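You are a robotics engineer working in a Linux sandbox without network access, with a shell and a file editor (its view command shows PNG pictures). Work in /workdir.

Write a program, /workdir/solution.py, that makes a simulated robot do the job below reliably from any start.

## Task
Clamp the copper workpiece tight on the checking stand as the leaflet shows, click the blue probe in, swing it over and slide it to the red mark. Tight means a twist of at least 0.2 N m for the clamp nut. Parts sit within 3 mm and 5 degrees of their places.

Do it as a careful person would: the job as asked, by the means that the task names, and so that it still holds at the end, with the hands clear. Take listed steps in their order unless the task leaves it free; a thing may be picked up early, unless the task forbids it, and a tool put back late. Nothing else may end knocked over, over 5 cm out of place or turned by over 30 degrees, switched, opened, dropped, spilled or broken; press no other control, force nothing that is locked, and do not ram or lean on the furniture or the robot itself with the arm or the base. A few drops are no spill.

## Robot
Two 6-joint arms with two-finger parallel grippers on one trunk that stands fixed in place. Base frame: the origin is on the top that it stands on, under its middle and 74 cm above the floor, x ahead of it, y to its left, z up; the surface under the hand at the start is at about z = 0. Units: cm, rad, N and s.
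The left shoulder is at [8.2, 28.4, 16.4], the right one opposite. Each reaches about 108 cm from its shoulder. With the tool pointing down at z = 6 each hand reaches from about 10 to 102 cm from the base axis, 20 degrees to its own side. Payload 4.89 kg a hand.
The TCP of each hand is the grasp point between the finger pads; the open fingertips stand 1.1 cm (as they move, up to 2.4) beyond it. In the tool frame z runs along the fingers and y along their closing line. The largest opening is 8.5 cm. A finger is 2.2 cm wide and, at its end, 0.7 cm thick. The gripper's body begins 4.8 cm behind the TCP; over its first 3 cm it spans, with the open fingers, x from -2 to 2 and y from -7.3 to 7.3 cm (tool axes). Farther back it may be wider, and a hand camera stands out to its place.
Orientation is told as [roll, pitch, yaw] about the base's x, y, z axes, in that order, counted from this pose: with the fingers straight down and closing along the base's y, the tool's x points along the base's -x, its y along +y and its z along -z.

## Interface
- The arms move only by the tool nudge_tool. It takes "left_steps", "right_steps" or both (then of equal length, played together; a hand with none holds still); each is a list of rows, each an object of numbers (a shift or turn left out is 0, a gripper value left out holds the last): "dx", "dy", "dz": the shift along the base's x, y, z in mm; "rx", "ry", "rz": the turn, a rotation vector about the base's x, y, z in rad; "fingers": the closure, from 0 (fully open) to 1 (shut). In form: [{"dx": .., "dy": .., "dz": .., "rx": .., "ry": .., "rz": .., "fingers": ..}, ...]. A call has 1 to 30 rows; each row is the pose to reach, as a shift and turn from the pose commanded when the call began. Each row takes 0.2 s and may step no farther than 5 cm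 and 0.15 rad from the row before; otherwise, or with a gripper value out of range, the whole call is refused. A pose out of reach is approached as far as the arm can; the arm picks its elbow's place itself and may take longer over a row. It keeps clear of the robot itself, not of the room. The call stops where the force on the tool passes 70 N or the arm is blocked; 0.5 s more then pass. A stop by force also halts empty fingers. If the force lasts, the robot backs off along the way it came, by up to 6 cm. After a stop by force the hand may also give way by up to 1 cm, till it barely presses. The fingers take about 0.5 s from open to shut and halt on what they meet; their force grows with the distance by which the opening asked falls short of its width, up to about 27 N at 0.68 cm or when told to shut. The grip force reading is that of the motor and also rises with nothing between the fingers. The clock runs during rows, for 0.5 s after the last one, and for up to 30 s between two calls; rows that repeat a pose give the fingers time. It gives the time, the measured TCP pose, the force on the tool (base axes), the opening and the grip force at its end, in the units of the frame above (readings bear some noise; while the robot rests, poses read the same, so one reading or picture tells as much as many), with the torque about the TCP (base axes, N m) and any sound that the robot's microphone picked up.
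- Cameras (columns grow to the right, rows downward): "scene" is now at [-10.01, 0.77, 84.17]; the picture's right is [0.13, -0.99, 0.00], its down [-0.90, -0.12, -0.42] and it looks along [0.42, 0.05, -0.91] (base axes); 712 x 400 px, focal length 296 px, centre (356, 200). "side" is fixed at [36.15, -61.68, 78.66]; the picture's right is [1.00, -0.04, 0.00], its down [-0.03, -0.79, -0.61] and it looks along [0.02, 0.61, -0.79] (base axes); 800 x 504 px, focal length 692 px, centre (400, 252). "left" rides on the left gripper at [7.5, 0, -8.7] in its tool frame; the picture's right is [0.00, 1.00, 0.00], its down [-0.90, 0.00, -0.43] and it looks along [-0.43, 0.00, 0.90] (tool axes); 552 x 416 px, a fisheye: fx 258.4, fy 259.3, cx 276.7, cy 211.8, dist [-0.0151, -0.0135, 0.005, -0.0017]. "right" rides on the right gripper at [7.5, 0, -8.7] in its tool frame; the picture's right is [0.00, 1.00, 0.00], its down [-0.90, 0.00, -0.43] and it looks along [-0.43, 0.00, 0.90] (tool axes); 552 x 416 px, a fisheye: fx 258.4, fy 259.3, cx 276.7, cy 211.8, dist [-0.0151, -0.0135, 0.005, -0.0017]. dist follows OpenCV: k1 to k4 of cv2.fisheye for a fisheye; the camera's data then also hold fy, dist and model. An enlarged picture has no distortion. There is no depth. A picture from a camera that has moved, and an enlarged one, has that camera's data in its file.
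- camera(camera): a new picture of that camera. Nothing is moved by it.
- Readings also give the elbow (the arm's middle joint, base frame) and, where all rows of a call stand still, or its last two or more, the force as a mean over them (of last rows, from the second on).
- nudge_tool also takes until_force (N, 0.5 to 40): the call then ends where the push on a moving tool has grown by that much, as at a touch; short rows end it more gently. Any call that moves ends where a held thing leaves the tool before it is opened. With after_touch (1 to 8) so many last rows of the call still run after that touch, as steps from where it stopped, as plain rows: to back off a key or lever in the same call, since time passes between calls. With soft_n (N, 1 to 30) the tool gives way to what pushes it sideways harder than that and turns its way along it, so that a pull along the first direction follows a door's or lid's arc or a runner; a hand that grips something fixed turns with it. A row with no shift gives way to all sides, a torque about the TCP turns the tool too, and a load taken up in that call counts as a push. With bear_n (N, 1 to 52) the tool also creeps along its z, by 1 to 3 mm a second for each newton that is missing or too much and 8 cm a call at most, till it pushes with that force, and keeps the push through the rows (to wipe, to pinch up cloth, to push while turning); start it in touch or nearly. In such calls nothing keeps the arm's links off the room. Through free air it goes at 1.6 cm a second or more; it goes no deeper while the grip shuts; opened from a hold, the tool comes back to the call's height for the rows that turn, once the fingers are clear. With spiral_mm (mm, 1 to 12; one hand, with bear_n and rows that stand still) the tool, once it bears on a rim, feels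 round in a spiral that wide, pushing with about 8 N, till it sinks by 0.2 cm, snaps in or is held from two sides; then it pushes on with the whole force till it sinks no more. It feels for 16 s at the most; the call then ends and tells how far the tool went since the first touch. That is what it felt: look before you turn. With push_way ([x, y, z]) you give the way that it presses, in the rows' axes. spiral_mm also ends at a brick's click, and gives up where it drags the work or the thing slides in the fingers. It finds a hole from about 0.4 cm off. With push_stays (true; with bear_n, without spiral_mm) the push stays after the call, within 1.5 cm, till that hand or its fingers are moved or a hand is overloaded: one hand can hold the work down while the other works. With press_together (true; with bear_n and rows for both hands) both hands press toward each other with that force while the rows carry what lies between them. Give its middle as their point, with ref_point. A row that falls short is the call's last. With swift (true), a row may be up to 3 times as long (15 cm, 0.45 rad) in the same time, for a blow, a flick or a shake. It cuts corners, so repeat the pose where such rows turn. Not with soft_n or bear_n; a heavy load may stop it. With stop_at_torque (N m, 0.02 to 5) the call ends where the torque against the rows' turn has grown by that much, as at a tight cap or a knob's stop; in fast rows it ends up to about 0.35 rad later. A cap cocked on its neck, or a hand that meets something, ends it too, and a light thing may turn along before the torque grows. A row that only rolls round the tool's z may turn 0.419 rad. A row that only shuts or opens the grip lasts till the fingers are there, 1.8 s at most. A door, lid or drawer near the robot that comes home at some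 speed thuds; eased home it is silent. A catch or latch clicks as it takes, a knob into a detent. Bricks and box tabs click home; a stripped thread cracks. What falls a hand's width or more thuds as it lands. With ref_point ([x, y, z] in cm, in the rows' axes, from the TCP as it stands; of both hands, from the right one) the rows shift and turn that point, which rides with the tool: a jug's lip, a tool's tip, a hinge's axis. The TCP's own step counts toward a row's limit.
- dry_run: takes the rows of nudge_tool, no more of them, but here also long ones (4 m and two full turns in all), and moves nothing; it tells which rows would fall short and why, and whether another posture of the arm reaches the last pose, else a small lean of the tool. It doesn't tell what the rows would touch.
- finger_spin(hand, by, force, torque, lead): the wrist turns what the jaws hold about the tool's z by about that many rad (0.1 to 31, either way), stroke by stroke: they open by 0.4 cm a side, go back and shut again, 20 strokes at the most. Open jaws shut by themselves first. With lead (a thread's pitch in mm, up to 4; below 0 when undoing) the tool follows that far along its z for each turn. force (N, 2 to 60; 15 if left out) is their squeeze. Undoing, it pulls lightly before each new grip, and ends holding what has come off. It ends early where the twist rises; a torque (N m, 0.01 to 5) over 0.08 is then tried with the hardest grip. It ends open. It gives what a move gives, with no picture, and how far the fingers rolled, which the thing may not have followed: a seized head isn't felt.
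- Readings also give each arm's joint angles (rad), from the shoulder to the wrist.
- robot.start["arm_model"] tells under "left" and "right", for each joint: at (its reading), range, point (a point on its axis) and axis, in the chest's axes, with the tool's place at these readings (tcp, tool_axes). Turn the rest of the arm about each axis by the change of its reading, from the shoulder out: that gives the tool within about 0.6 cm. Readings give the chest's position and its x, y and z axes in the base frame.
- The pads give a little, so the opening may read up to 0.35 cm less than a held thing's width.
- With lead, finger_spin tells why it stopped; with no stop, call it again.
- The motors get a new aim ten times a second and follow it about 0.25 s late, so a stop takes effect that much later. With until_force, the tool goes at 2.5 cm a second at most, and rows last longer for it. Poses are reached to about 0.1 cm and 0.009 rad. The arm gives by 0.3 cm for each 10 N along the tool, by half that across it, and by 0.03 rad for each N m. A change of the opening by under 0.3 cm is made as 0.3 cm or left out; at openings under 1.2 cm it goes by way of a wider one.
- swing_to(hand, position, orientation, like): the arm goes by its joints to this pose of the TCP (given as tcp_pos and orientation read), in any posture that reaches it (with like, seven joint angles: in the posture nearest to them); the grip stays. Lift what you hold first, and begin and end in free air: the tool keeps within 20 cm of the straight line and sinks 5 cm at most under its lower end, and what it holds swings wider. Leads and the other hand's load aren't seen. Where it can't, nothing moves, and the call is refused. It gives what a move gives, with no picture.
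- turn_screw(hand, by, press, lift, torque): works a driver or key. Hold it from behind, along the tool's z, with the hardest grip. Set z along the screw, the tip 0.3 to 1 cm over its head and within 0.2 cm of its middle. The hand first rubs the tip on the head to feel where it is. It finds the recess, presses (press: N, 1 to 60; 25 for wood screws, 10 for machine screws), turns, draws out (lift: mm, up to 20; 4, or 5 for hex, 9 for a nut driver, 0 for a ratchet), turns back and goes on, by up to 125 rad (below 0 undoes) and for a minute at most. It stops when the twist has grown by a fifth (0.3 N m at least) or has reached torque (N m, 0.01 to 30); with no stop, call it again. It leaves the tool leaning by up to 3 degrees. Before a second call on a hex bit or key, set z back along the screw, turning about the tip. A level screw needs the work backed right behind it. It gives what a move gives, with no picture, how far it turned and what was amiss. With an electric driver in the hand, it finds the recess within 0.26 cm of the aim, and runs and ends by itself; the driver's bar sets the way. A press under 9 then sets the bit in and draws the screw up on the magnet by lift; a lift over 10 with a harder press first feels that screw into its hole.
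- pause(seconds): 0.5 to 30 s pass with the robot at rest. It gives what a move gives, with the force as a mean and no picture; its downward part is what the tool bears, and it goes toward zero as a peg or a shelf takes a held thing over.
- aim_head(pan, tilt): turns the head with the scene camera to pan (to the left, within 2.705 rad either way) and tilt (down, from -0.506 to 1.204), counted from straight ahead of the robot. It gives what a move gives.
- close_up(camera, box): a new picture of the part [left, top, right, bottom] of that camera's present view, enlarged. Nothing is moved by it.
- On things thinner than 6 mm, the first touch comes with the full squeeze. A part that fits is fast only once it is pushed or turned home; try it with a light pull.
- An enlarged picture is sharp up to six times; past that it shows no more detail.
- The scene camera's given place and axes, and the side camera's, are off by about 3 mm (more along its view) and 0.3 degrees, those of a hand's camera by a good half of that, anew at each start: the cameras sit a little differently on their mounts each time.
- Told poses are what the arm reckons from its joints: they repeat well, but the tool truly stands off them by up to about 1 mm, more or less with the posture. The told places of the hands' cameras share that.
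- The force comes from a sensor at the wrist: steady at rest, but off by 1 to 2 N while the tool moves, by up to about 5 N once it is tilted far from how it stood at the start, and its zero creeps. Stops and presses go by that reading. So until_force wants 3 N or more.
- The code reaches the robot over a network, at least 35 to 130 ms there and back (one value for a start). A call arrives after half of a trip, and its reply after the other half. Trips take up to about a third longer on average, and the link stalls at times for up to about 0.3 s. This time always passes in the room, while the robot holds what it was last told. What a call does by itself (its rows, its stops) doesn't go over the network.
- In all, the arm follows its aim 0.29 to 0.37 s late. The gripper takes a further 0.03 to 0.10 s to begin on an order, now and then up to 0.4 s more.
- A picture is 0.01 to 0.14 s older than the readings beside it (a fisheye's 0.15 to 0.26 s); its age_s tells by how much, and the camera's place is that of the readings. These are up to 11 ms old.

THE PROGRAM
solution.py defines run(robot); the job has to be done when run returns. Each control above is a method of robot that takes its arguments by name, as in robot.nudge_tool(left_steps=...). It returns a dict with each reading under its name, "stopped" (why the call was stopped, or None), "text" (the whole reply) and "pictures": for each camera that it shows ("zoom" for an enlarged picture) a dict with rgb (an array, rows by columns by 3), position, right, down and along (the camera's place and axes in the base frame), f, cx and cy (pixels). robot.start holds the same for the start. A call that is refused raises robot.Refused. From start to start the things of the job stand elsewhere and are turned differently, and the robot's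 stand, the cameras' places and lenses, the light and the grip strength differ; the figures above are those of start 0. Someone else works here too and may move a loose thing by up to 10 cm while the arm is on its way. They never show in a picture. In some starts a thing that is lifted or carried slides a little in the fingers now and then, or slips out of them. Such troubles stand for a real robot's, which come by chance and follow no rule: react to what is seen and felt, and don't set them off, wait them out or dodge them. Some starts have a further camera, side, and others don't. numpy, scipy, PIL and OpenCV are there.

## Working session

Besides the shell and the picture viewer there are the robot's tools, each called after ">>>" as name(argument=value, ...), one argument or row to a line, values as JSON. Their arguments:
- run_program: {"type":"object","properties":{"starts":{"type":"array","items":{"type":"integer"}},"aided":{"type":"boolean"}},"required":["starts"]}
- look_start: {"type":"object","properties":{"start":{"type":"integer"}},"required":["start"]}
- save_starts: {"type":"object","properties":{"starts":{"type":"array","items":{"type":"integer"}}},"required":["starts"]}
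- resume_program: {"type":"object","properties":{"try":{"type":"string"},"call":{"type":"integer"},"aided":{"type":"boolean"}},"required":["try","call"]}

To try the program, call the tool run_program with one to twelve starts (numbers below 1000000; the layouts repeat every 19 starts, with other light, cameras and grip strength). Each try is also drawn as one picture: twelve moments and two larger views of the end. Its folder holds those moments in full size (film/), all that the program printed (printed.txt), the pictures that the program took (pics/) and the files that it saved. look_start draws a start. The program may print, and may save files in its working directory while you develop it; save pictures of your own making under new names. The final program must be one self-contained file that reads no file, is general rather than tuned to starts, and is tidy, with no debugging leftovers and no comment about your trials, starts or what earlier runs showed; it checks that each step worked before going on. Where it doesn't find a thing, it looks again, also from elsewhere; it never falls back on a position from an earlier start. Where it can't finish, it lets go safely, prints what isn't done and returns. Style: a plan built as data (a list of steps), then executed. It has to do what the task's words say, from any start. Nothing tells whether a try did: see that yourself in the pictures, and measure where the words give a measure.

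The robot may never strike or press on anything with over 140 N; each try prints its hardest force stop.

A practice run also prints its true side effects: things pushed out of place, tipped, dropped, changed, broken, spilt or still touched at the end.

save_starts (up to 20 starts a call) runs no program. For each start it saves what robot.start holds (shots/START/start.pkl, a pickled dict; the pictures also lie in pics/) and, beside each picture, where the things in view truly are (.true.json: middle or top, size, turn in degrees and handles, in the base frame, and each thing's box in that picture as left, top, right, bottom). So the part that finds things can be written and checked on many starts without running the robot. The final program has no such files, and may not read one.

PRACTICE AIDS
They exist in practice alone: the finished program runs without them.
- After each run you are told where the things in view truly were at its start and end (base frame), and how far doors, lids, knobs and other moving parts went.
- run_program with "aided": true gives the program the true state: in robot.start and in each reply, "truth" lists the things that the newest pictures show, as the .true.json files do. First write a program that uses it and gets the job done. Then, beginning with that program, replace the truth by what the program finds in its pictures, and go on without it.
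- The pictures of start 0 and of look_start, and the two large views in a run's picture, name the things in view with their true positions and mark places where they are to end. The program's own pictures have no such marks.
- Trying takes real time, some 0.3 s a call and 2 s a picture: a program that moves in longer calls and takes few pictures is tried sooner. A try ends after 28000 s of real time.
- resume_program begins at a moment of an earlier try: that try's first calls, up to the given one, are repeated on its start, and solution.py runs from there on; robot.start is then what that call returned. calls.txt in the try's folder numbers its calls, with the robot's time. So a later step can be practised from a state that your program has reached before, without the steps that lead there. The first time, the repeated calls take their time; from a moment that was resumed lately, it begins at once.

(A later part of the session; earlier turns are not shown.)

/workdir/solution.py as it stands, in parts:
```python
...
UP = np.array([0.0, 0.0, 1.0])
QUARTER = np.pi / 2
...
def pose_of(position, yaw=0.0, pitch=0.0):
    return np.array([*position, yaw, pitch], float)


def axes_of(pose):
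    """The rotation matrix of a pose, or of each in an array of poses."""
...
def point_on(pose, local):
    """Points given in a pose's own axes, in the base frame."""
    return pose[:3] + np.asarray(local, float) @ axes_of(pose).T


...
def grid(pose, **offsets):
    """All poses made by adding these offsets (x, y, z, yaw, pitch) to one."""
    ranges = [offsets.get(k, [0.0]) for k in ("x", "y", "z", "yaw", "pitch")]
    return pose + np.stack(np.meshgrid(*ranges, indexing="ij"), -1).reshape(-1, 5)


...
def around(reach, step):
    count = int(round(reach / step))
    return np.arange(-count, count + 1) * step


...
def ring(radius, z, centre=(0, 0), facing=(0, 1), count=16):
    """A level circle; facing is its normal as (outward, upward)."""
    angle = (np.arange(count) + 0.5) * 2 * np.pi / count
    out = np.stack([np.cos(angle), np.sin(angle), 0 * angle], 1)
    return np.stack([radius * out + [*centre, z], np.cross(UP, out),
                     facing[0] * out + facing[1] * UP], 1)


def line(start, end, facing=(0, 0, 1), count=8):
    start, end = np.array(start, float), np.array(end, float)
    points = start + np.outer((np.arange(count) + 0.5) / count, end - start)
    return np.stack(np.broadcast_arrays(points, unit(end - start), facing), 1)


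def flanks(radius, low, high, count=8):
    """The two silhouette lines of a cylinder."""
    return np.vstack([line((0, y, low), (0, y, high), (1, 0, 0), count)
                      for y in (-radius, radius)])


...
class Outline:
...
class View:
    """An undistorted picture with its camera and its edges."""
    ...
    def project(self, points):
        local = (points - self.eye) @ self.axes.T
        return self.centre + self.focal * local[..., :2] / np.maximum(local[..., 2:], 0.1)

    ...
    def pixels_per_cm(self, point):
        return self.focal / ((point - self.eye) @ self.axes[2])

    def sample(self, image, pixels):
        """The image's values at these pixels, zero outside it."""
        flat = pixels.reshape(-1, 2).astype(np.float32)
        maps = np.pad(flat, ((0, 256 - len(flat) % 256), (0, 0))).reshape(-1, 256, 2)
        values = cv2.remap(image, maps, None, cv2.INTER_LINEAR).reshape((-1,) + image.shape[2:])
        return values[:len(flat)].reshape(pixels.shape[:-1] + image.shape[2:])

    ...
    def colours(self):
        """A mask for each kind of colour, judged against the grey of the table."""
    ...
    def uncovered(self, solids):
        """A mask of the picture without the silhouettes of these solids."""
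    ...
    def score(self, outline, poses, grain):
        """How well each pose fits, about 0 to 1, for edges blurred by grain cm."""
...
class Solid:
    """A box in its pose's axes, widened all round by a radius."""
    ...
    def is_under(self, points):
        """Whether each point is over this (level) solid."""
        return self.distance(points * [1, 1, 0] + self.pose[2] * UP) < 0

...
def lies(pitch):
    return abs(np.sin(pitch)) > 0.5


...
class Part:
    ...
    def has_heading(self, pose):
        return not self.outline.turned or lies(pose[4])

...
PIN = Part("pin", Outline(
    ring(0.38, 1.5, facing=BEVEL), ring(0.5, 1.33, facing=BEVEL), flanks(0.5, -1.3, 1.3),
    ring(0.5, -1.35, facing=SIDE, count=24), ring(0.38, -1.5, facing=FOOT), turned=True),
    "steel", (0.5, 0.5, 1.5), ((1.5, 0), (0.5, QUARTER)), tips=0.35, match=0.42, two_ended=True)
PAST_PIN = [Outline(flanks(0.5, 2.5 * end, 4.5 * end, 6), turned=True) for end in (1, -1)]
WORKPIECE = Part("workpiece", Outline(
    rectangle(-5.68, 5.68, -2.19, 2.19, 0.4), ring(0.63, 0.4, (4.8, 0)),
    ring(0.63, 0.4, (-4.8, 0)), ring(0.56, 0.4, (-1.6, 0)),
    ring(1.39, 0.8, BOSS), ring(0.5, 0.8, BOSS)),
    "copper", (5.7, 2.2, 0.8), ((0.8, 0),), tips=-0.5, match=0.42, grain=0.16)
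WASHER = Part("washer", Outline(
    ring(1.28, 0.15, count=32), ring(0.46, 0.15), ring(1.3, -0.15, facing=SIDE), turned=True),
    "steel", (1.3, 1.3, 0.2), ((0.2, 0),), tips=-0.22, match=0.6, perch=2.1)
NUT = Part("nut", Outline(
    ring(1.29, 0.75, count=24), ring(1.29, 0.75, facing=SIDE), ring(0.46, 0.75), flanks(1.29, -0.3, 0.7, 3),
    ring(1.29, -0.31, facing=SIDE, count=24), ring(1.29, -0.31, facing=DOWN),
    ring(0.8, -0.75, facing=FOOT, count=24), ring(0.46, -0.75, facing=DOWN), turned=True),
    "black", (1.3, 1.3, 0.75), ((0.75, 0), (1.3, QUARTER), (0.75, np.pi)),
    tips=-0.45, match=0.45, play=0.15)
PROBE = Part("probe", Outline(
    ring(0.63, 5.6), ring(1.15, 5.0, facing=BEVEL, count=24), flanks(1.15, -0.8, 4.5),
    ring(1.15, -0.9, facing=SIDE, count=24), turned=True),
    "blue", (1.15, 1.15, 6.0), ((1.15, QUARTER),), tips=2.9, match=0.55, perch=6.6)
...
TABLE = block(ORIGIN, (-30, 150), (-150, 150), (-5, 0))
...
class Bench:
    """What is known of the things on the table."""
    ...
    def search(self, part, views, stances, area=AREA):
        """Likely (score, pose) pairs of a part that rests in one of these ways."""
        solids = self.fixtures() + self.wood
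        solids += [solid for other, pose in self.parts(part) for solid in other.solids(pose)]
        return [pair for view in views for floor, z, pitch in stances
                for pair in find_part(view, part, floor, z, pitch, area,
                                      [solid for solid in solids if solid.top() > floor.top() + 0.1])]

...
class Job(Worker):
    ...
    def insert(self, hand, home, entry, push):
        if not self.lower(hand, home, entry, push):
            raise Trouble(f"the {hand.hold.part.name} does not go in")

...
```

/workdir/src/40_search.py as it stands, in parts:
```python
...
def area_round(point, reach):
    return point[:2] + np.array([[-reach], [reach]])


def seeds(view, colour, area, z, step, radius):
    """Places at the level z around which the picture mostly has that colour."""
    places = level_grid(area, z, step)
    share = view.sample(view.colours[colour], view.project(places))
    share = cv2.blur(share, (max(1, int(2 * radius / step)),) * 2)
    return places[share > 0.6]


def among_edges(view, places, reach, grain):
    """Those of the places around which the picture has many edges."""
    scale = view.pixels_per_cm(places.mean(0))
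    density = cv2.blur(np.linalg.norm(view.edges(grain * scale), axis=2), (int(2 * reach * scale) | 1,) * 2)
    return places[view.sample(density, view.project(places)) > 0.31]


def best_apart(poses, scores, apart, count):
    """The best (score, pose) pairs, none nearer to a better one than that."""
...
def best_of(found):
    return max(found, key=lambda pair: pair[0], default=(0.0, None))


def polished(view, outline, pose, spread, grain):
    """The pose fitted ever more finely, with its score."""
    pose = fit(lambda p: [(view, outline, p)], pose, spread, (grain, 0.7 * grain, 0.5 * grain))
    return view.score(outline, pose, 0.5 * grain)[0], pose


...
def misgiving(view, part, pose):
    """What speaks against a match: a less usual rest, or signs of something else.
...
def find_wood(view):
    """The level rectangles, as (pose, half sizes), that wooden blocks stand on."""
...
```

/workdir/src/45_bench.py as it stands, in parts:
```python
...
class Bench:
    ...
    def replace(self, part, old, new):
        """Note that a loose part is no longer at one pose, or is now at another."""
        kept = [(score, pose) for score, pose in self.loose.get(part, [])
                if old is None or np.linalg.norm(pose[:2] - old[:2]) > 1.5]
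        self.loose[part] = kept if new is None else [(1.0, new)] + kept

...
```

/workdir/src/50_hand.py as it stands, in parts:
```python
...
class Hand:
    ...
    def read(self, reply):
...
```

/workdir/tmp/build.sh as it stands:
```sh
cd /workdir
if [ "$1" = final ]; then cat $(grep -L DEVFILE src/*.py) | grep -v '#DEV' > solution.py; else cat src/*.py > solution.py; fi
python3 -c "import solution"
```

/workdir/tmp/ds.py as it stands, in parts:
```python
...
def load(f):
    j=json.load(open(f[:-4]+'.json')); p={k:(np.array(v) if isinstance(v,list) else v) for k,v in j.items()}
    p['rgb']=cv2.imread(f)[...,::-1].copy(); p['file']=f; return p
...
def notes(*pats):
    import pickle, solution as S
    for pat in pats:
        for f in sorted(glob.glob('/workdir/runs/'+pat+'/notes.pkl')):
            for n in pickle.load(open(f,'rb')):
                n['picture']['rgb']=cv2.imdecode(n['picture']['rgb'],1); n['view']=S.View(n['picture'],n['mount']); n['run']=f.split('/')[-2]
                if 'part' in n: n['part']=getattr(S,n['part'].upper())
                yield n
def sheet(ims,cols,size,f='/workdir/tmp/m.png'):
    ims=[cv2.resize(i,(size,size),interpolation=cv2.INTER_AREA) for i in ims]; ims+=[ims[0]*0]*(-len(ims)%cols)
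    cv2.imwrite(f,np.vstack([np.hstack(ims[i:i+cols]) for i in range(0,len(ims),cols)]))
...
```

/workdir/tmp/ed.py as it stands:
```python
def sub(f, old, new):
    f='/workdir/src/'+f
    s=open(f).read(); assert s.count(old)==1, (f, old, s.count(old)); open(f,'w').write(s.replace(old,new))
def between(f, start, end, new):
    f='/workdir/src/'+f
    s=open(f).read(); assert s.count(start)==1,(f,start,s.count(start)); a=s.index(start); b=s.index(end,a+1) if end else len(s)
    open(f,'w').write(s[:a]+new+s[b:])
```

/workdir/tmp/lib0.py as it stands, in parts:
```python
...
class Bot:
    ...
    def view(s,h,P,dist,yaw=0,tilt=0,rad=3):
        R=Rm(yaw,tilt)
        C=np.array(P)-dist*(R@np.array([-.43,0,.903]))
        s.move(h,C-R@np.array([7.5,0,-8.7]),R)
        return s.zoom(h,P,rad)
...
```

>>> run_program(
  starts=[63,82,101,120,139,158],
  aided=true,
)

```text
start 63: the program ran to its end; ended at 122 s after 97 calls; force stops 0; side effects: none; picture: runs/038_start63/film.png
truly, at the start (base frame, cm): locating pin middle [41.4, 12.3, 1.5], turned -6.0 degrees; locating pin middle [22.0, -12.5, 0.5], turned -117.0 degrees; copper test workpiece middle [26.2, 23.1, 0.8], turned -79.0 degrees; clamp washer middle [39.5, 5.5, 2.1], turned -90.0 degrees; clamp nut middle [32.3, 3.1, 0.8], turned 31.0 degrees; gauging probe middle [22.0, -28.0, 6.6], turned -90.0 degrees; notebook middle [55.0, 30.0, 0.7], turned -84.0 degrees; probe leaflet middle [55.5, -13.2, 13.3], turned -90.0 degrees; swing arm middle [37.3, -20.3, 8.0], turned to 80.0 degrees (shut 0.0, open 80.0); probe slide middle [35.9, -21.8, 7.9], slid to 0.0 (shut 0.0, open 4.2)
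truly, at the end (base frame, cm): locating pin middle [41.4, 12.3, 1.5], turned -6.0 degrees; locating pin middle [22.0, -12.5, 0.5], turned -117.0 degrees; copper test workpiece middle [26.2, 23.1, 0.8], turned -79.0 degrees; clamp washer middle [39.5, 5.5, 2.1], turned -90.0 degrees; clamp nut middle [32.3, 3.1, 0.8], turned 31.0 degrees; gauging probe middle [22.0, -28.0, 6.6], turned -90.0 degrees; probe slide middle [35.9, -21.8, 7.9], slid to 0.0 (shut 0.0, open 4.2); swing arm middle [37.3, -20.3, 8.0], turned to 80.0 degrees (shut 0.0, open 80.0); probe leaflet middle [55.5, -13.2, 13.3], turned -90.0 degrees; scrap tray middle [31.0, -50.8, 1.5], turned -90.0 degrees; notebook middle [55.0, 30.0, 0.7], turned -84.0 degrees
truly, parts that move: swing arm turns from 0 (shut) to 80 (open) degrees: 80 at the start, 80 to 80 on the way, 80 at the end; probe slide slides from 0 (shut) to 42 (open) mm: 0 at the start, 0 to 0 on the way, 0 at the end
[26 36] gauge right [36.21 -9.94  0.    0.    0.  ] [0.17 0.28 0.37] [ 1.04 -0.41  0.27] [0.85 0.81 0.93 0.83]
[46 67] gauge left [36.22 -9.93  0.    0.    0.  ] [-0.1  -0.08 -0.02] [-2.97  1.27  0.06] [0.84 0.85 0.87 0.78]
[46 67] bearings [36.22 -9.93  0.    0.    0.  ] [ 46.6  -13.43   0.     0.01   0.  ] 79.91
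Done: find the checking stand.

start 82: the program ran to its end; ended at 118 s after 95 calls; force stops 0; side effects: none; picture: runs/038_start82/film.png
truly, at the start (base frame, cm): locating pin middle [41.4, 12.3, 1.5], turned -6.0 degrees; locating pin middle [22.0, -12.5, 0.5], turned -117.0 degrees; copper test workpiece middle [26.2, 23.1, 0.8], turned -79.0 degrees; clamp washer middle [39.5, 5.5, 2.1], turned -90.0 degrees; clamp nut middle [32.3, 3.1, 0.8], turned 31.0 degrees; gauging probe middle [22.0, -28.0, 6.6], turned -90.0 degrees; probe leaflet middle [55.5, -13.2, 13.3], turned -90.0 degrees; swing arm middle [37.3, -20.3, 8.0], turned to 80.0 degrees (shut 0.0, open 80.0); probe slide middle [35.9, -21.8, 7.9], slid to 0.0 (shut 0.0, open 4.2); notebook middle [55.0, 30.0, 0.7], turned -84.0 degrees
truly, at the end (base frame, cm): locating pin middle [41.4, 12.3, 1.5], turned -6.0 degrees; locating pin middle [22.0, -12.5, 0.5], turned -117.0 degrees; copper test workpiece middle [26.2, 23.1, 0.8], turned -79.0 degrees; clamp washer middle [39.5, 5.5, 2.1], turned -90.0 degrees; clamp nut middle [32.3, 3.1, 0.8], turned 31.0 degrees; gauging probe middle [22.0, -28.0, 6.6], turned -90.0 degrees; probe slide middle [35.9, -21.8, 7.9], slid to 0.0 (shut 0.0, open 4.2); swing arm middle [37.3, -20.3, 8.0], turned to 79.9 degrees (shut 0.0, open 80.0); probe leaflet middle [55.5, -13.2, 13.3], turned -90.0 degrees; scrap tray middle [31.0, -50.8, 1.5], turned -90.0 degrees; notebook middle [55.0, 30.0, 0.7], turned -84.0 degrees
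truly, parts that move: swing arm turns from 0 (shut) to 80 (open) degrees: 80 at the start, 79.9 to 80 on the way, 79.9 at the end; probe slide slides from 0 (shut) to 42 (open) mm: 0 at the start, 0 to 0 on the way, 0 at the end
[26 35] gauge right [36.27 -9.92  0.   -0.    0.  ] [ 0.11 -0.24  0.43] [ 3.35  0.06 -1.34] [0.83 0.8  0.96 0.88]
[46 66] gauge left [36.19 -9.84  0.   -0.    0.  ] [-0.1  -0.13 -0.06] [3.22 3.6  2.48] [0.89 0.84 0.93 0.78]
[46 66] bearings [36.19 -9.84  0.   -0.    0.  ] [ 46.29 -12.42   0.     0.01   0.  ] 80.01
Done: find the checking stand.

start 101: the program ran to its end; ended at 118 s after 95 calls; force stops 0; side effects: none; picture: runs/038_start101/film.png
truly, at the start (base frame, cm): locating pin middle [41.4, 12.3, 1.5], turned -6.0 degrees; locating pin middle [22.0, -12.5, 0.5], turned -117.0 degrees; copper test workpiece middle [26.2, 23.1, 0.8], turned -79.0 degrees; clamp washer middle [39.5, 5.5, 2.1], turned -90.0 degrees; clamp nut middle [32.3, 3.1, 0.8], turned 31.0 degrees; gauging probe middle [22.0, -28.0, 6.6], turned -90.0 degrees; probe leaflet middle [55.5, -13.2, 13.3], turned -90.0 degrees; notebook middle [55.0, 30.0, 0.7], turned -84.0 degrees; swing arm middle [37.3, -20.3, 8.0], turned to 80.0 degrees (shut 0.0, open 80.0); probe slide middle [35.9, -21.8, 7.9], slid to 0.0 (shut 0.0, open 4.2)
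truly, at the end (base frame, cm): locating pin middle [41.4, 12.3, 1.5], turned -6.0 degrees; locating pin middle [22.0, -12.5, 0.5], turned -117.0 degrees; copper test workpiece middle [26.2, 23.1, 0.8], turned -79.0 degrees; clamp washer middle [39.5, 5.5, 2.1], turned -90.0 degrees; clamp nut middle [32.3, 3.1, 0.8], turned 31.0 degrees; gauging probe middle [22.0, -28.0, 6.6], turned -90.0 degrees; probe slide middle [35.9, -21.8, 7.9], slid to 0.0 (shut 0.0, open 4.2); swing arm middle [37.3, -20.3, 8.0], turned to 79.9 degrees (shut 0.0, open 80.0); probe leaflet middle [55.5, -13.2, 13.3], turned -90.0 degrees; scrap tray middle [31.0, -50.8, 1.5], turned -90.0 degrees; notebook middle [55.0, 30.0, 0.7], turned -84.0 degrees
truly, parts that move: swing arm turns from 0 (shut) to 80 (open) degrees: 80 at the start, 79.9 to 80 on the way, 79.9 at the end; probe slide slides from 0 (shut) to 42 (open) mm: 0 at the start, 0 to 0 on the way, 0 at the end
[26 36] gauge right [36.32 -9.96  0.    0.    0.  ] [ 0.01 -0.05  0.13] [-1.32  0.98  1.67] [0.85 0.8  0.92 0.79]
[46 67] gauge left [36.29 -9.89  0.   -0.    0.  ] [-0.23  0.04 -0.  ] [-0.52 -1.29 -3.5 ] [0.92 0.87 0.91 0.79]
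[46 67] bearings [36.29 -9.89  0.   -0.    0.  ] [ 45.87 -13.12   0.     0.01   0.  ] 79.89
Done: find the checking stand.

start 120: the program ran to its end; ended at 122 s after 95 calls; force stops 0; side effects: none; picture: runs/038_start120/film.png
truly, at the start (base frame, cm): locating pin middle [41.4, 12.3, 1.5], turned -6.0 degrees; locating pin middle [22.0, -12.5, 0.5], turned -117.0 degrees; copper test workpiece middle [26.2, 23.1, 0.8], turned -79.0 degrees; clamp washer middle [39.5, 5.5, 2.1], turned -90.0 degrees; clamp nut middle [32.3, 3.1, 0.8], turned 31.0 degrees; gauging probe middle [22.0, -28.0, 6.6], turned -90.0 degrees; probe leaflet middle [55.5, -13.2, 13.3], turned -90.0 degrees; notebook middle [55.0, 30.0, 0.7], turned -84.0 degrees; swing arm middle [37.3, -20.3, 8.0], turned to 80.0 degrees (shut 0.0, open 80.0); probe slide middle [35.9, -21.8, 7.9], slid to 0.0 (shut 0.0, open 4.2)
truly, at the end (base frame, cm): locating pin middle [41.4, 12.3, 1.5], turned -6.0 degrees; locating pin middle [22.0, -12.5, 0.5], turned -117.0 degrees; copper test workpiece middle [26.2, 23.1, 0.8], turned -79.0 degrees; clamp washer middle [39.5, 5.5, 2.1], turned -90.0 degrees; clamp nut middle [32.3, 3.1, 0.8], turned 31.0 degrees; gauging probe middle [22.0, -28.0, 6.6], turned -90.0 degrees; probe slide middle [35.9, -21.8, 7.9], slid to 0.0 (shut 0.0, open 4.2); swing arm middle [37.3, -20.3, 8.0], turned to 79.9 degrees (shut 0.0, open 80.0); probe leaflet middle [55.5, -13.2, 13.3], turned -90.0 degrees; scrap tray middle [31.0, -50.8, 1.5], turned -90.0 degrees; notebook middle [55.0, 30.0, 0.7], turned -84.0 degrees
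truly, parts that move: swing arm turns from 0 (shut) to 80 (open) degrees: 80 at the start, 79.9 to 80 on the way, 79.9 at the end; probe slide slides from 0 (shut) to 42 (open) mm: 0 at the start, 0 to 0 on the way, 0 at the end
[26 37] gauge right [ 36.15 -10.01   0.     0.     0.  ] [ 0.06  0.06 -0.27] [ 3.99 -2.52 -0.01] [0.87 0.86 0.96 0.85]
[46 68] gauge left [36.25 -9.95  0.    0.    0.  ] [ 0.03 -0.13 -0.05] [-1.66  0.48 -1.36] [0.88 0.84 0.87 0.79]
[46 68] bearings [36.25 -9.95  0.    0.    0.  ] [ 46.4  -12.98   0.     0.01   0.  ] 79.99
Done: find the checking stand.

start 139: the program ran to its end; ended at 117 s after 95 calls; force stops 0; side effects: none; picture: runs/038_start139/film.png
truly, at the start (base frame, cm): locating pin middle [41.4, 12.3, 1.5], turned -6.0 degrees; locating pin middle [22.0, -12.5, 0.5], turned -117.0 degrees; copper test workpiece middle [26.2, 23.1, 0.8], turned -79.0 degrees; clamp washer middle [39.5, 5.5, 2.1], turned -90.0 degrees; clamp nut middle [32.3, 3.1, 0.8], turned 31.0 degrees; gauging probe middle [22.0, -28.0, 6.6], turned -90.0 degrees; probe leaflet middle [55.5, -13.2, 13.3], turned -90.0 degrees; notebook middle [55.0, 30.0, 0.7], turned -84.0 degrees; swing arm middle [37.3, -20.3, 8.0], turned to 80.0 degrees (shut 0.0, open 80.0); probe slide middle [35.9, -21.8, 7.9], slid to 0.0 (shut 0.0, open 4.2)
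truly, at the end (base frame, cm): locating pin middle [41.4, 12.3, 1.5], turned -6.0 degrees; locating pin middle [22.0, -12.5, 0.5], turned -117.0 degrees; copper test workpiece middle [26.2, 23.1, 0.8], turned -79.0 degrees; clamp washer middle [39.5, 5.5, 2.1], turned -90.0 degrees; clamp nut middle [32.3, 3.1, 0.8], turned 31.0 degrees; gauging probe middle [22.0, -28.0, 6.6], turned -90.0 degrees; probe slide middle [35.9, -21.8, 7.9], slid to 0.0 (shut 0.0, open 4.2); swing arm middle [37.3, -20.3, 8.0], turned to 80.0 degrees (shut 0.0, open 80.0); probe leaflet middle [55.5, -13.2, 13.3], turned -90.0 degrees; scrap tray middle [31.0, -50.8, 1.5], turned -90.0 degrees; notebook middle [55.0, 30.0, 0.7], turned -84.0 degrees
truly, parts that move: swing arm turns from 0 (shut) to 80 (open) degrees: 80 at the start, 80 to 80 on the way, 80 at the end; probe slide slides from 0 (shut) to 42 (open) mm: 0 at the start, 0 to 0 on the way, 0 at the end
[26 36] gauge right [36.14 -9.99  0.   -0.    0.  ] [0.07 0.04 0.04] [1.52 4.19 0.69] [0.91 0.8  0.92 0.87]
[46 66] gauge left [36.22 -9.97  0.    0.    0.  ] [-0.19 -0.01 -0.24] [-0.56 -1.96 -1.25] [0.91 0.89 0.91 0.78]
[46 66] bearings [36.22 -9.97  0.    0.    0.  ] [ 46.49 -13.11   0.     0.     0.  ] 79.78
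Done: find the checking stand.

start 158: the program ran to its end; ended at 112 s after 95 calls; force stops 0; side effects: none; picture: runs/038_start158/film.png
truly, at the start (base frame, cm): locating pin middle [41.4, 12.3, 1.5], turned -6.0 degrees; locating pin middle [22.0, -12.5, 0.5], turned -117.0 degrees; copper test workpiece middle [26.2, 23.1, 0.8], turned -79.0 degrees; clamp washer middle [39.5, 5.5, 2.1], turned -90.0 degrees; clamp nut middle [32.3, 3.1, 0.8], turned 31.0 degrees; gauging probe middle [22.0, -28.0, 6.6], turned -90.0 degrees; probe leaflet middle [55.5, -13.2, 13.3], turned -90.0 degrees; swing arm middle [37.3, -20.3, 8.0], turned to 80.0 degrees (shut 0.0, open 80.0); probe slide middle [35.9, -21.8, 7.9], slid to 0.0 (shut 0.0, open 4.2); notebook middle [55.0, 30.0, 0.7], turned -84.0 degrees
truly, at the end (base frame, cm): locating pin middle [41.4, 12.3, 1.5], turned -6.0 degrees; locating pin middle [22.0, -12.5, 0.5], turned -117.0 degrees; copper test workpiece middle [26.2, 23.1, 0.8], turned -79.0 degrees; clamp washer middle [39.5, 5.5, 2.1], turned -90.0 degrees; clamp nut middle [32.3, 3.1, 0.8], turned 31.0 degrees; gauging probe middle [22.0, -28.0, 6.6], turned -90.0 degrees; probe slide middle [35.9, -21.8, 7.9], slid to 0.0 (shut 0.0, open 4.2); swing arm middle [37.3, -20.3, 8.0], turned to 80.0 degrees (shut 0.0, open 80.0); probe leaflet middle [55.5, -13.2, 13.3], turned -90.0 degrees; scrap tray middle [31.0, -50.8, 1.5], turned -90.0 degrees; notebook middle [55.0, 30.0, 0.7], turned -84.0 degrees
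truly, parts that move: swing arm turns from 0 (shut) to 80 (open) degrees: 80 at the start, 80 to 80 on the way, 80 at the end; probe slide slides from 0 (shut) to 42 (open) mm: 0 at the start, 0 to 0 on the way, 0 at the end
[26 35] gauge right [ 36.2 -10.    0.    0.    0. ] [-0.04  0.05  0.09] [-0.63  0.32  0.86] [0.85 0.8  0.94 0.89]
[46 64] gauge left [ 36.21 -10.     0.    -0.     0.  ] [-0.09  0.06 -0.3 ] [-3.4   1.64  0.3 ] [0.88 0.87 0.84 0.78]
[46 64] bearings [ 36.21 -10.     0.    -0.     0.  ] [ 46.37 -12.73   0.     0.     0.  ] 79.89
Done: find the checking stand.
```

```bash
cd /workdir; cat > tmp/t1.py <<'E'
import sys; sys.path[:0]=['.','tmp']
from ds import *
from solution import *
ims=[]
T=pose_of((22,-12.5,.5),np.radians(-27),QUARTER)
def crop(v,p,r=2.4):
    ppc=v.pixels_per_cm(p[:3]); x,y=v.project(p[:3]).astype(int); r=int(r*ppc); h,w=v.rgb.shape[:2]
    if not(r/2<x<w-r/2 and r/2<y<h-r/2): return None
    return np.pad(v.picture['rgb'][...,::-1],((r,r),(r,r),(0,0)))[y:y+2*r,x:x+2*r].copy()
rows={}
for n in notes('038*'):
    if n['kind']!='over':
        c=crop(n['view'],T)
        if c is not None: rows.setdefault(n['run'],[]).append(c)
for r in rows.values(): r=r[:1]+r[-7:]; ims+=r+[r[0]*0]*(8-len(r))
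sheet(ims,8,200)
E
python tmp/t1.py
```

```text
(no output)
```

View /workdir/tmp/m.png

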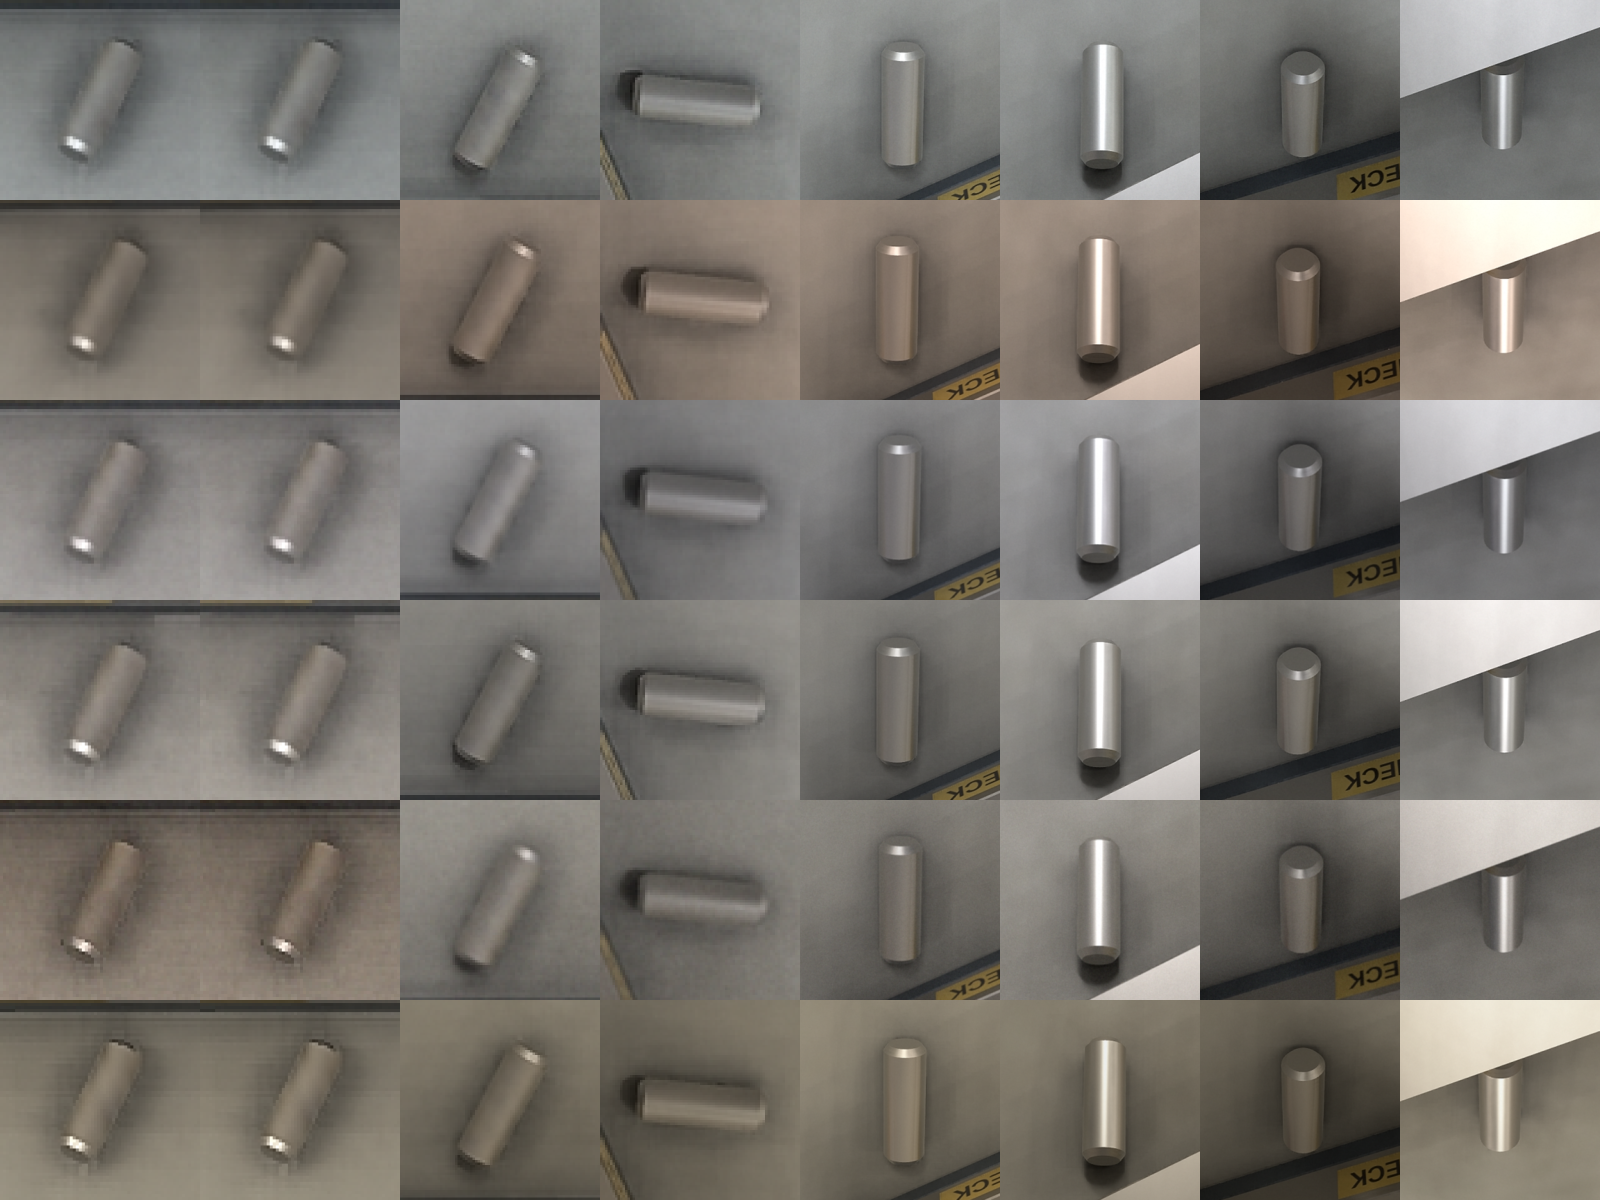

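```bash
cd /workdir; cat > tmp/e1.py <<'E'
import sys; sys.path.insert(0,'tmp')
from ed import *
between('40_search.py','def misgiving','def find_slide','''def misgiving(view, part, pose):
    """What speaks against a match: a less usual rest, or signs of something else.

    The nut's underside has faint edges, so a match with it counts for more.
    """
    doubt = 0.09 * lies(pose[4])
    if part is NUT:
        doubt -= 0.13 * (axes_of(pose)[:, 2] @ (view.eye - pose[:3]) < 0)
    if part is PIN:
        doubt += 0.15 * sum(max(view.score(edges, pose, 0.08)[0], 0) for edges in PAST_PIN)
        core = view.project(point_on(pose, np.outer((0, 1.5), UP)))
        rim = view.project(pose[:3] + ring(1.9, 0)[:, 0])
        doubt += 0.3 * (1 - view.sample(view.colours["steel"], core).min())
        doubt += 0.3 * view.sample(view.colours["black"], rim).mean()
    return doubt


def find_part(view, part, floor, z, pitch, area, solids):
    """Likely (score, pose) pairs of a part over a floor, with its middle at the level z.

    Places at which the picture shows one of the solids are passed over.
    """
    outline, grain, step = part.outline, part.grain, 3 * part.grain
    places = seeds(view, part.colour, area, z, step, 0.8 * part.half[1])
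    places = places[floor.is_under(places)]
    if len(places) and part.colour in ("steel", "black"):
        places = among_edges(view, places, 1.3 * part.half[1], grain)
    ends = places[:, None] + np.outer((-0.7, 1.0), UP) * part.half[1 if lies(pitch) else 2]
    places = places[view.sample(view.uncovered(solids), view.project(ends)).any(1)]
    if not len(places):
        return []
    turn, headings = 0, [[0.0]]
    if part.has_heading(pose_of(places[0], 0, pitch)):
        turn = 1.3 * step / max(part.half)
        headings = [around(QUARTER, turn) + way for way in (0, np.pi)][:2 - part.two_ended]
    found = []
    for poses in (with_yaws(places, yaws, pitch) for yaws in headings):
        for _, pose in best_apart(poses, view.score(outline, poses, 1.8 * grain), 0.8, 20):
            near = grid(pose, x=around(5 * grain, grain), y=around(5 * grain, grain),
                        yaw=np.unique([-turn / 2, 0, turn / 2]))
            found += best_apart(near, view.score(outline, near, grain), 0, 1)
    fitted = [polished(view, outline, pose, [0.15, 0.15, 0, turn / 3, 0], grain)
              for _, pose in sorted(found, key=lambda pair: -pair[0])[:6]]
    return [(score - misgiving(view, part, pose), pose) for score, pose in fitted]


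''')
E
python tmp/e1.py; sh tmp/build.sh; cat > tmp/t_pin.py <<'E'
import sys,time; sys.path[:0]=['.','tmp']
from ds import *
from solution import *
import solution as S
def stripes(ys,lo,hi,n): return [line((np.sqrt(max(.25-y*y,0)),y,lo),(np.sqrt(max(.25-y*y,0)),y,hi),(1,0,-1),n) for y in ys]
base=PIN.outline.samples
V={'base':(base,[]),'s3':(base,stripes((-.25,0,.25),-1.3,1.3,12)+stripes((-.5,.5),-1.3,1.3,6)),'s4':(base,stripes((-.3,-.1,.1,.3),-1.3,1.3,10)),'s2':(base,stripes((-.2,.2),-1.3,1.3,12)+stripes((-.5,.5),-1.3,1.3,6))}
data=[]
T=pose_of((22,-12.5,.5),np.radians(-27),QUARTER)
for n in notes('038*'):
    if n['kind'] in('tile','data'): data.append((n['run'][9:],n['kind'],n['view'],T,n))
T2=pose_of((21.0,-2.1,.5),np.radians(81),QUARTER)
for n in notes('037*'):
    if n['call'] in (115,165,389,479,318): data.append(('40','data',n['view'],T2,n))
for k in (122,178): 
    p=load('runs/037_start40/pics/%d_zoom.png'%k); data.append(('40','head',View(p),T2+[-.1,.1,0,0,0],n))
for name in sys.argv[1:]:
    b,ex=V[name]; PIN.outline=Outline(b,*ex,turned=True)
    S.PAST_PIN[:]=[Outline(flanks(0.5, 2.5 * e, 4.5 * e, 6),*(stripes((-.25,0,.25),2.5*e,4.5*e,6) if ex else []), turned=True) for e in (1, -1)]
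    out={}; false={}; t0=time.time()
    for run,kind,v,t,n in data:
        x,y=v.project(t[:3]); h,w=v.rgb.shape[:2]
        if 30<x<w-30 and 30<y<h-30:
            s,p=best_of(find_part(v,PIN,TABLE,.5,QUARTER,area_round(t,2),[]))
            e=(p[:3]-t[:3])@axes_of(t) if p is not None else np.full(3,9)
            out.setdefault(run,[]).append('%.2f(%+.1f,%+.1f)'%(s,e[2],e[1]))
        if kind=='tile' and run in('63','139','158'):
            B=Bench(); B.stand=n['stand']; B.leaflet=n['leaflet']; B.swing=n['swing']
            ov=[m for m in notes(n['run']) if m['kind']=='over'][0]['view']
            B.wood=[Solid(pose, (*half, 1.6)) for pose, half in find_wood(ov)]
            for q in n['all']:
                for P in (WORKPIECE,PROBE,NUT,WASHER):
                    if q['name'].endswith(P.name): B.loose[P]=[(1,pose_of(q['centre'],np.radians(q['yaw'])))]
            f=B.search(PIN,[v],[(TABLE,.5,QUARTER)])
            false.setdefault(run,[]).extend((round(float(s),2),p[:2].round().tolist()) for s,p in f if np.linalg.norm(p[:2]-t[:2])>2.5)
    print(name,time.time()-t0)
    for r in out: print(' ',r,*out[r],'| false',sorted(false.get(r,[]))[::-1][:4])
E
(python tmp/t_pin.py base s3 > tmp/o1 2>&1 &  python tmp/t_pin.py s4 s2 > tmp/o2 2>&1; wait); cat tmp/o1 tmp/o2
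```

```text
Shell command timed out.
Tool interaction exceeded 880.0 seconds.
```

```bash

```

```text
(no output)
```

```bash
cd /workdir; pkill -f t_pin; cat tmp/o1 tmp/o2; nproc; free -m; uptime
```

```text
2
               total        used        free      shared  buff/cache   available
Mem:            3984         312        3737          13         117        3672
Swap:              0           0           0
 12:26:07 up  6:13,  0 users,  load average: 3.28, 4.20, 2.85
```

```bash
cd /workdir; python - <<'E'
s=open('tmp/t_pin.py').read()
s=s.replace("data.append((n['run'][9:],n['kind'],n['view'],T,n))","data.append((n['run'][9:],n['kind'],None,T,n))\n    if n['kind']=='over': WOOD[n['run']]=[Solid(pose, (*half, 1.6)) for pose, half in find_wood(n['view'])]\n    del n['view']")
s=s.replace("data=[]","data=[]; WOOD={}")
s=s.replace("data.append(('40','data',n['view'],T2,n))","data.append(('40','data',None,T2,n))\n    del n['view']")
s=s.replace("data.append(('40','head',View(p),T2+[-.1,.1,0,0,0],n))","data.append(('40','head',None,T2+[-.1,.1,0,0,0],dict(picture=p,mount=np.zeros(6))))")
s=s.replace("        x,y=v.project","        v=View(n['picture'],n['mount']); x,y=v.project")
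s=s.replace("""            ov=[m for m in notes(n['run']) if m['kind']=='over'][0]['view']
            B.wood=[Solid(pose, (*half, 1.6)) for pose, half in find_wood(ov)]""","            B.wood=WOOD[n['run']]")
s=s.replace("print(name,time.time()-t0)","print(name,time.time()-t0,flush=True)").replace("[:4])\n","[:4],flush=True)\n")
open('tmp/t_pin.py','w').write(s)
E
export OMP_NUM_THREADS=1 OPENBLAS_NUM_THREADS=1; (timeout 500 python tmp/t_pin.py base s3 > tmp/o1 2>&1 &  timeout 500 python tmp/t_pin.py s4 s2 > tmp/o2 2>&1; wait); cat tmp/o1 tmp/o2
```

```text
base 100.20641779899597
  101 0.32(+0.0,+0.1) 0.20(+0.1,-0.4) 0.42(+0.1,-0.1) 0.26(+0.7,-1.8) 0.42(+0.1,-0.1) 0.86(+0.2,+0.1) 0.38(-1.0,+1.4) | false []
  120 0.15(+0.7,+0.4) 0.21(+0.1,+0.3) 0.47(+0.0,-0.3) 0.38(+0.0,-0.3) 0.45(-0.0,-0.2) 0.87(+0.1,-0.1) 0.35(-1.0,+1.3) | false []
  139 0.20(+0.1,-0.3) 0.23(+0.1,+0.5) 0.46(+0.0,-0.3) 0.23(+0.8,+1.6) 0.36(-0.0,-0.2) 0.83(+0.0,-0.0) 0.38(-1.1,+1.3) | false [(0.28, [40.0, 0.0]), (0.24, [43.0, 10.0]), (0.24, [26.0, -28.0]), (0.24, [5.0, -4.0])]
  158 0.39(+0.0,-0.0) 0.20(+0.5,+0.4) 0.51(+0.0,-0.2) 0.37(+0.0,-0.2) 0.28(+0.1,+0.2) 0.63(+0.1,+0.0) 0.35(-1.1,+1.3) | false [(0.27, [42.0, 10.0]), (0.26, [6.0, -4.0]), (0.26, [5.0, -4.0]), (0.25, [33.0, -0.0])]
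  63 0.17(+0.1,+0.6) 0.13(-0.0,-0.3) 0.40(+0.0,-0.2) 0.33(+0.0,-0.1) 0.33(+0.0,-0.3) 0.80(+0.1,+0.0) 0.36(-1.1,+1.4) | false [(0.36, [55.0, 9.0]), (0.35, [65.0, 10.0]), (0.33, [62.0, 9.0]), (0.3, [49.0, 8.0])]
  82 0.41(-0.0,+0.1) 0.22(-0.6,+1.7) 0.44(+0.0,-0.1) 0.43(+0.1,-0.1) 0.41(+0.0,-0.0) 0.84(+0.1,+0.1) 0.41(-1.1,+1.4) | false []
  40 0.39(-0.1,-0.8) 0.33(-0.1,-0.8) 0.39(-0.1,-0.3) 0.25(-0.2,-0.3) 0.33(-0.1,-0.3) 0.24(-0.4,+0.2) 0.22(+0.1,+0.2) | false []
s3 125.88215279579163
  101 0.40(+0.0,+0.1) 0.37(+0.1,-0.2) 0.49(+0.2,-0.2) 0.43(+0.1,-0.1) 0.48(+0.1,-0.1) 0.64(+0.2,+0.1) 0.16(-0.3,-0.5) | false []
  120 0.41(+0.1,-0.0) 0.42(-0.0,-0.3) 0.48(+0.0,-0.3) 0.45(+0.0,-0.2) 0.52(-0.0,-0.2) 0.66(+0.1,-0.1) 0.19(-0.3,-0.8) | false []
  139 0.37(+0.0,-0.1) 0.40(+0.0,-0.3) 0.49(+0.0,-0.3) 0.42(-0.0,-0.2) 0.50(-0.0,-0.2) 0.62(+0.0,-0.0) 0.21(-0.3,-0.7) | false [(0.31, [39.0, 2.0]), (0.31, [38.0, 2.0]), (0.26, [40.0, 2.0]), (0.26, [40.0, 2.0])]
  158 0.43(+0.0,-0.0) 0.39(+0.0,-0.2) 0.50(+0.0,-0.2) 0.44(+0.1,-0.2) 0.55(+0.1,-0.1) 0.63(+0.1,-0.1) 0.16(-0.4,-0.5) | false [(0.35, [39.0, 2.0]), (0.33, [38.0, 2.0]), (0.31, [50.0, -35.0]), (0.31, [39.0, 2.0])]
  63 0.23(-0.0,-0.1) 0.30(+0.0,-0.2) 0.41(+0.0,-0.2) 0.42(+0.0,+0.1) 0.44(+0.0,-0.1) 0.61(+0.1,+0.0) 0.17(-0.4,-0.5) | false [(0.27, [27.0, 17.0]), (0.26, [39.0, 2.0]), (0.26, [25.0, -17.0]), (0.25, [25.0, -17.0])]
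  82 0.45(-0.0,+0.1) 0.47(+0.1,-0.1) 0.52(+0.0,-0.2) 0.49(+0.1,+0.2) 0.47(+0.0,-0.1) 0.60(+0.1,+0.1) 0.21(-0.3,-0.7) | false []
  40 0.53(+0.1,-0.6) 0.49(-0.1,-0.9) 0.43(-0.1,-0.4) 0.51(+0.0,-0.2) 0.55(+0.0,-0.2) 0.39(-0.4,+0.2) 0.40(-0.4,+0.2) | false []
s4 121.41370224952698
  101 0.36(+0.0,+0.1) 0.40(+0.1,+0.0) 0.51(+0.2,-0.2) 0.51(+0.2,+0.1) 0.52(+0.1,+0.2) 0.73(+0.2,+0.1) 0.16(-0.3,-0.5) | false []
  120 0.36(+0.1,-0.0) 0.43(+0.0,-0.1) 0.50(+0.0,-0.3) 0.36(+0.0,-0.1) 0.52(-0.0,+0.1) 0.75(+0.1,-0.1) 0.19(-0.3,-0.8) | false []
  139 0.33(+0.0,-0.1) 0.31(-0.1,-0.1) 0.46(+0.0,-0.3) 0.37(-0.0,-0.2) 0.41(-0.1,-0.2) 0.73(+0.0,-0.0) 0.21(-0.3,-0.7) | false [(0.22, [40.0, 2.0]), (0.22, [39.0, 2.0]), (0.2, [27.0, -30.0]), (0.19, [38.0, 2.0])]
  158 0.41(+0.0,-0.0) 0.40(+0.1,-0.0) 0.52(+0.0,-0.2) 0.37(+0.1,-0.2) 0.60(+0.0,-0.0) 0.73(+0.1,-0.1) 0.16(-0.4,-0.5) | false [(0.25, [50.0, -35.0]), (0.21, [50.0, -35.0]), (0.2, [41.0, 2.0]), (0.19, [27.0, 16.0])]
  63 0.28(+0.0,+0.1) 0.32(+0.1,+0.0) 0.47(+0.0,-0.2) 0.35(+0.0,-0.2) 0.50(+0.0,+0.1) 0.70(+0.1,+0.0) 0.17(-0.4,-0.5) | false [(0.22, [25.0, -17.0]), (0.2, [40.0, 2.0]), (0.2, [27.0, 17.0]), (0.19, [25.0, -17.0])]
  82 0.42(-0.0,+0.1) 0.40(+0.1,-0.1) 0.45(+0.0,-0.0) 0.55(+0.1,+0.1) 0.55(-0.0,+0.1) 0.67(+0.1,+0.1) 0.21(-0.3,-0.7) | false []
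  40 0.47(+0.1,-0.6) 0.40(-0.1,-0.7) 0.45(-0.1,-0.3) 0.38(+0.0,-0.2) 0.40(+0.0,-0.2) 0.28(-0.7,+0.0) 0.27(-0.5,-0.5) | false []
s2 115.8979320526123
  101 0.34(+0.1,-0.2) 0.36(+0.2,-0.2) 0.51(+0.2,-0.2) 0.60(+0.2,+0.2) 0.50(+0.1,-0.1) 0.71(+0.2,+0.1) 0.19(-0.3,+1.4) | false []
  120 0.36(+0.2,-0.3) 0.40(-0.0,-0.3) 0.51(+0.0,-0.3) 0.57(+0.3,+0.0) 0.51(-0.0,-0.2) 0.61(+0.1,-0.0) 0.20(+1.1,-1.3) | false []
  139 0.34(+0.0,+0.0) 0.40(-0.0,-0.3) 0.51(+0.0,-0.3) 0.56(+0.2,+0.1) 0.44(-0.1,-0.1) 0.68(+0.0,-0.0) 0.21(-0.3,-0.7) | false [(0.3, [39.0, 2.0]), (0.28, [38.0, 2.0]), (0.27, [39.0, 2.0]), (0.26, [40.0, 2.0])]
  158 0.43(+0.0,+0.0) 0.39(+0.0,-0.2) 0.54(+0.0,-0.3) 0.51(+0.1,-0.2) 0.51(+0.1,-0.1) 0.60(+0.1,-0.0) 0.19(+1.1,-1.4) | false [(0.33, [39.0, 2.0]), (0.32, [38.0, 2.0]), (0.31, [50.0, -35.0]), (0.28, [50.0, -35.0])]
  63 0.27(+0.0,+0.0) 0.31(+0.0,-0.2) 0.49(+0.0,-0.3) 0.44(+0.0,-0.2) 0.29(-0.2,-0.4) 0.68(+0.1,+0.0) 0.17(-0.4,-0.5) | false [(0.28, [38.0, 2.0]), (0.26, [68.0, 11.0]), (0.25, [25.0, -17.0]), (0.23, [40.0, 2.0])]
  82 0.43(-0.0,+0.1) 0.44(+0.1,-0.1) 0.53(+0.0,-0.2) 0.61(+0.1,+0.2) 0.49(+0.0,-0.0) 0.72(+0.1,+0.1) 0.21(-0.3,-0.7) | false []
  40 0.46(+0.0,-0.6) 0.42(-0.1,-0.6) 0.44(-0.1,-0.3) 0.54(+0.0,-0.2) 0.59(+0.0,-0.2) 0.43(-0.4,+0.2) 0.44(-0.4,+0.2) | false []
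```

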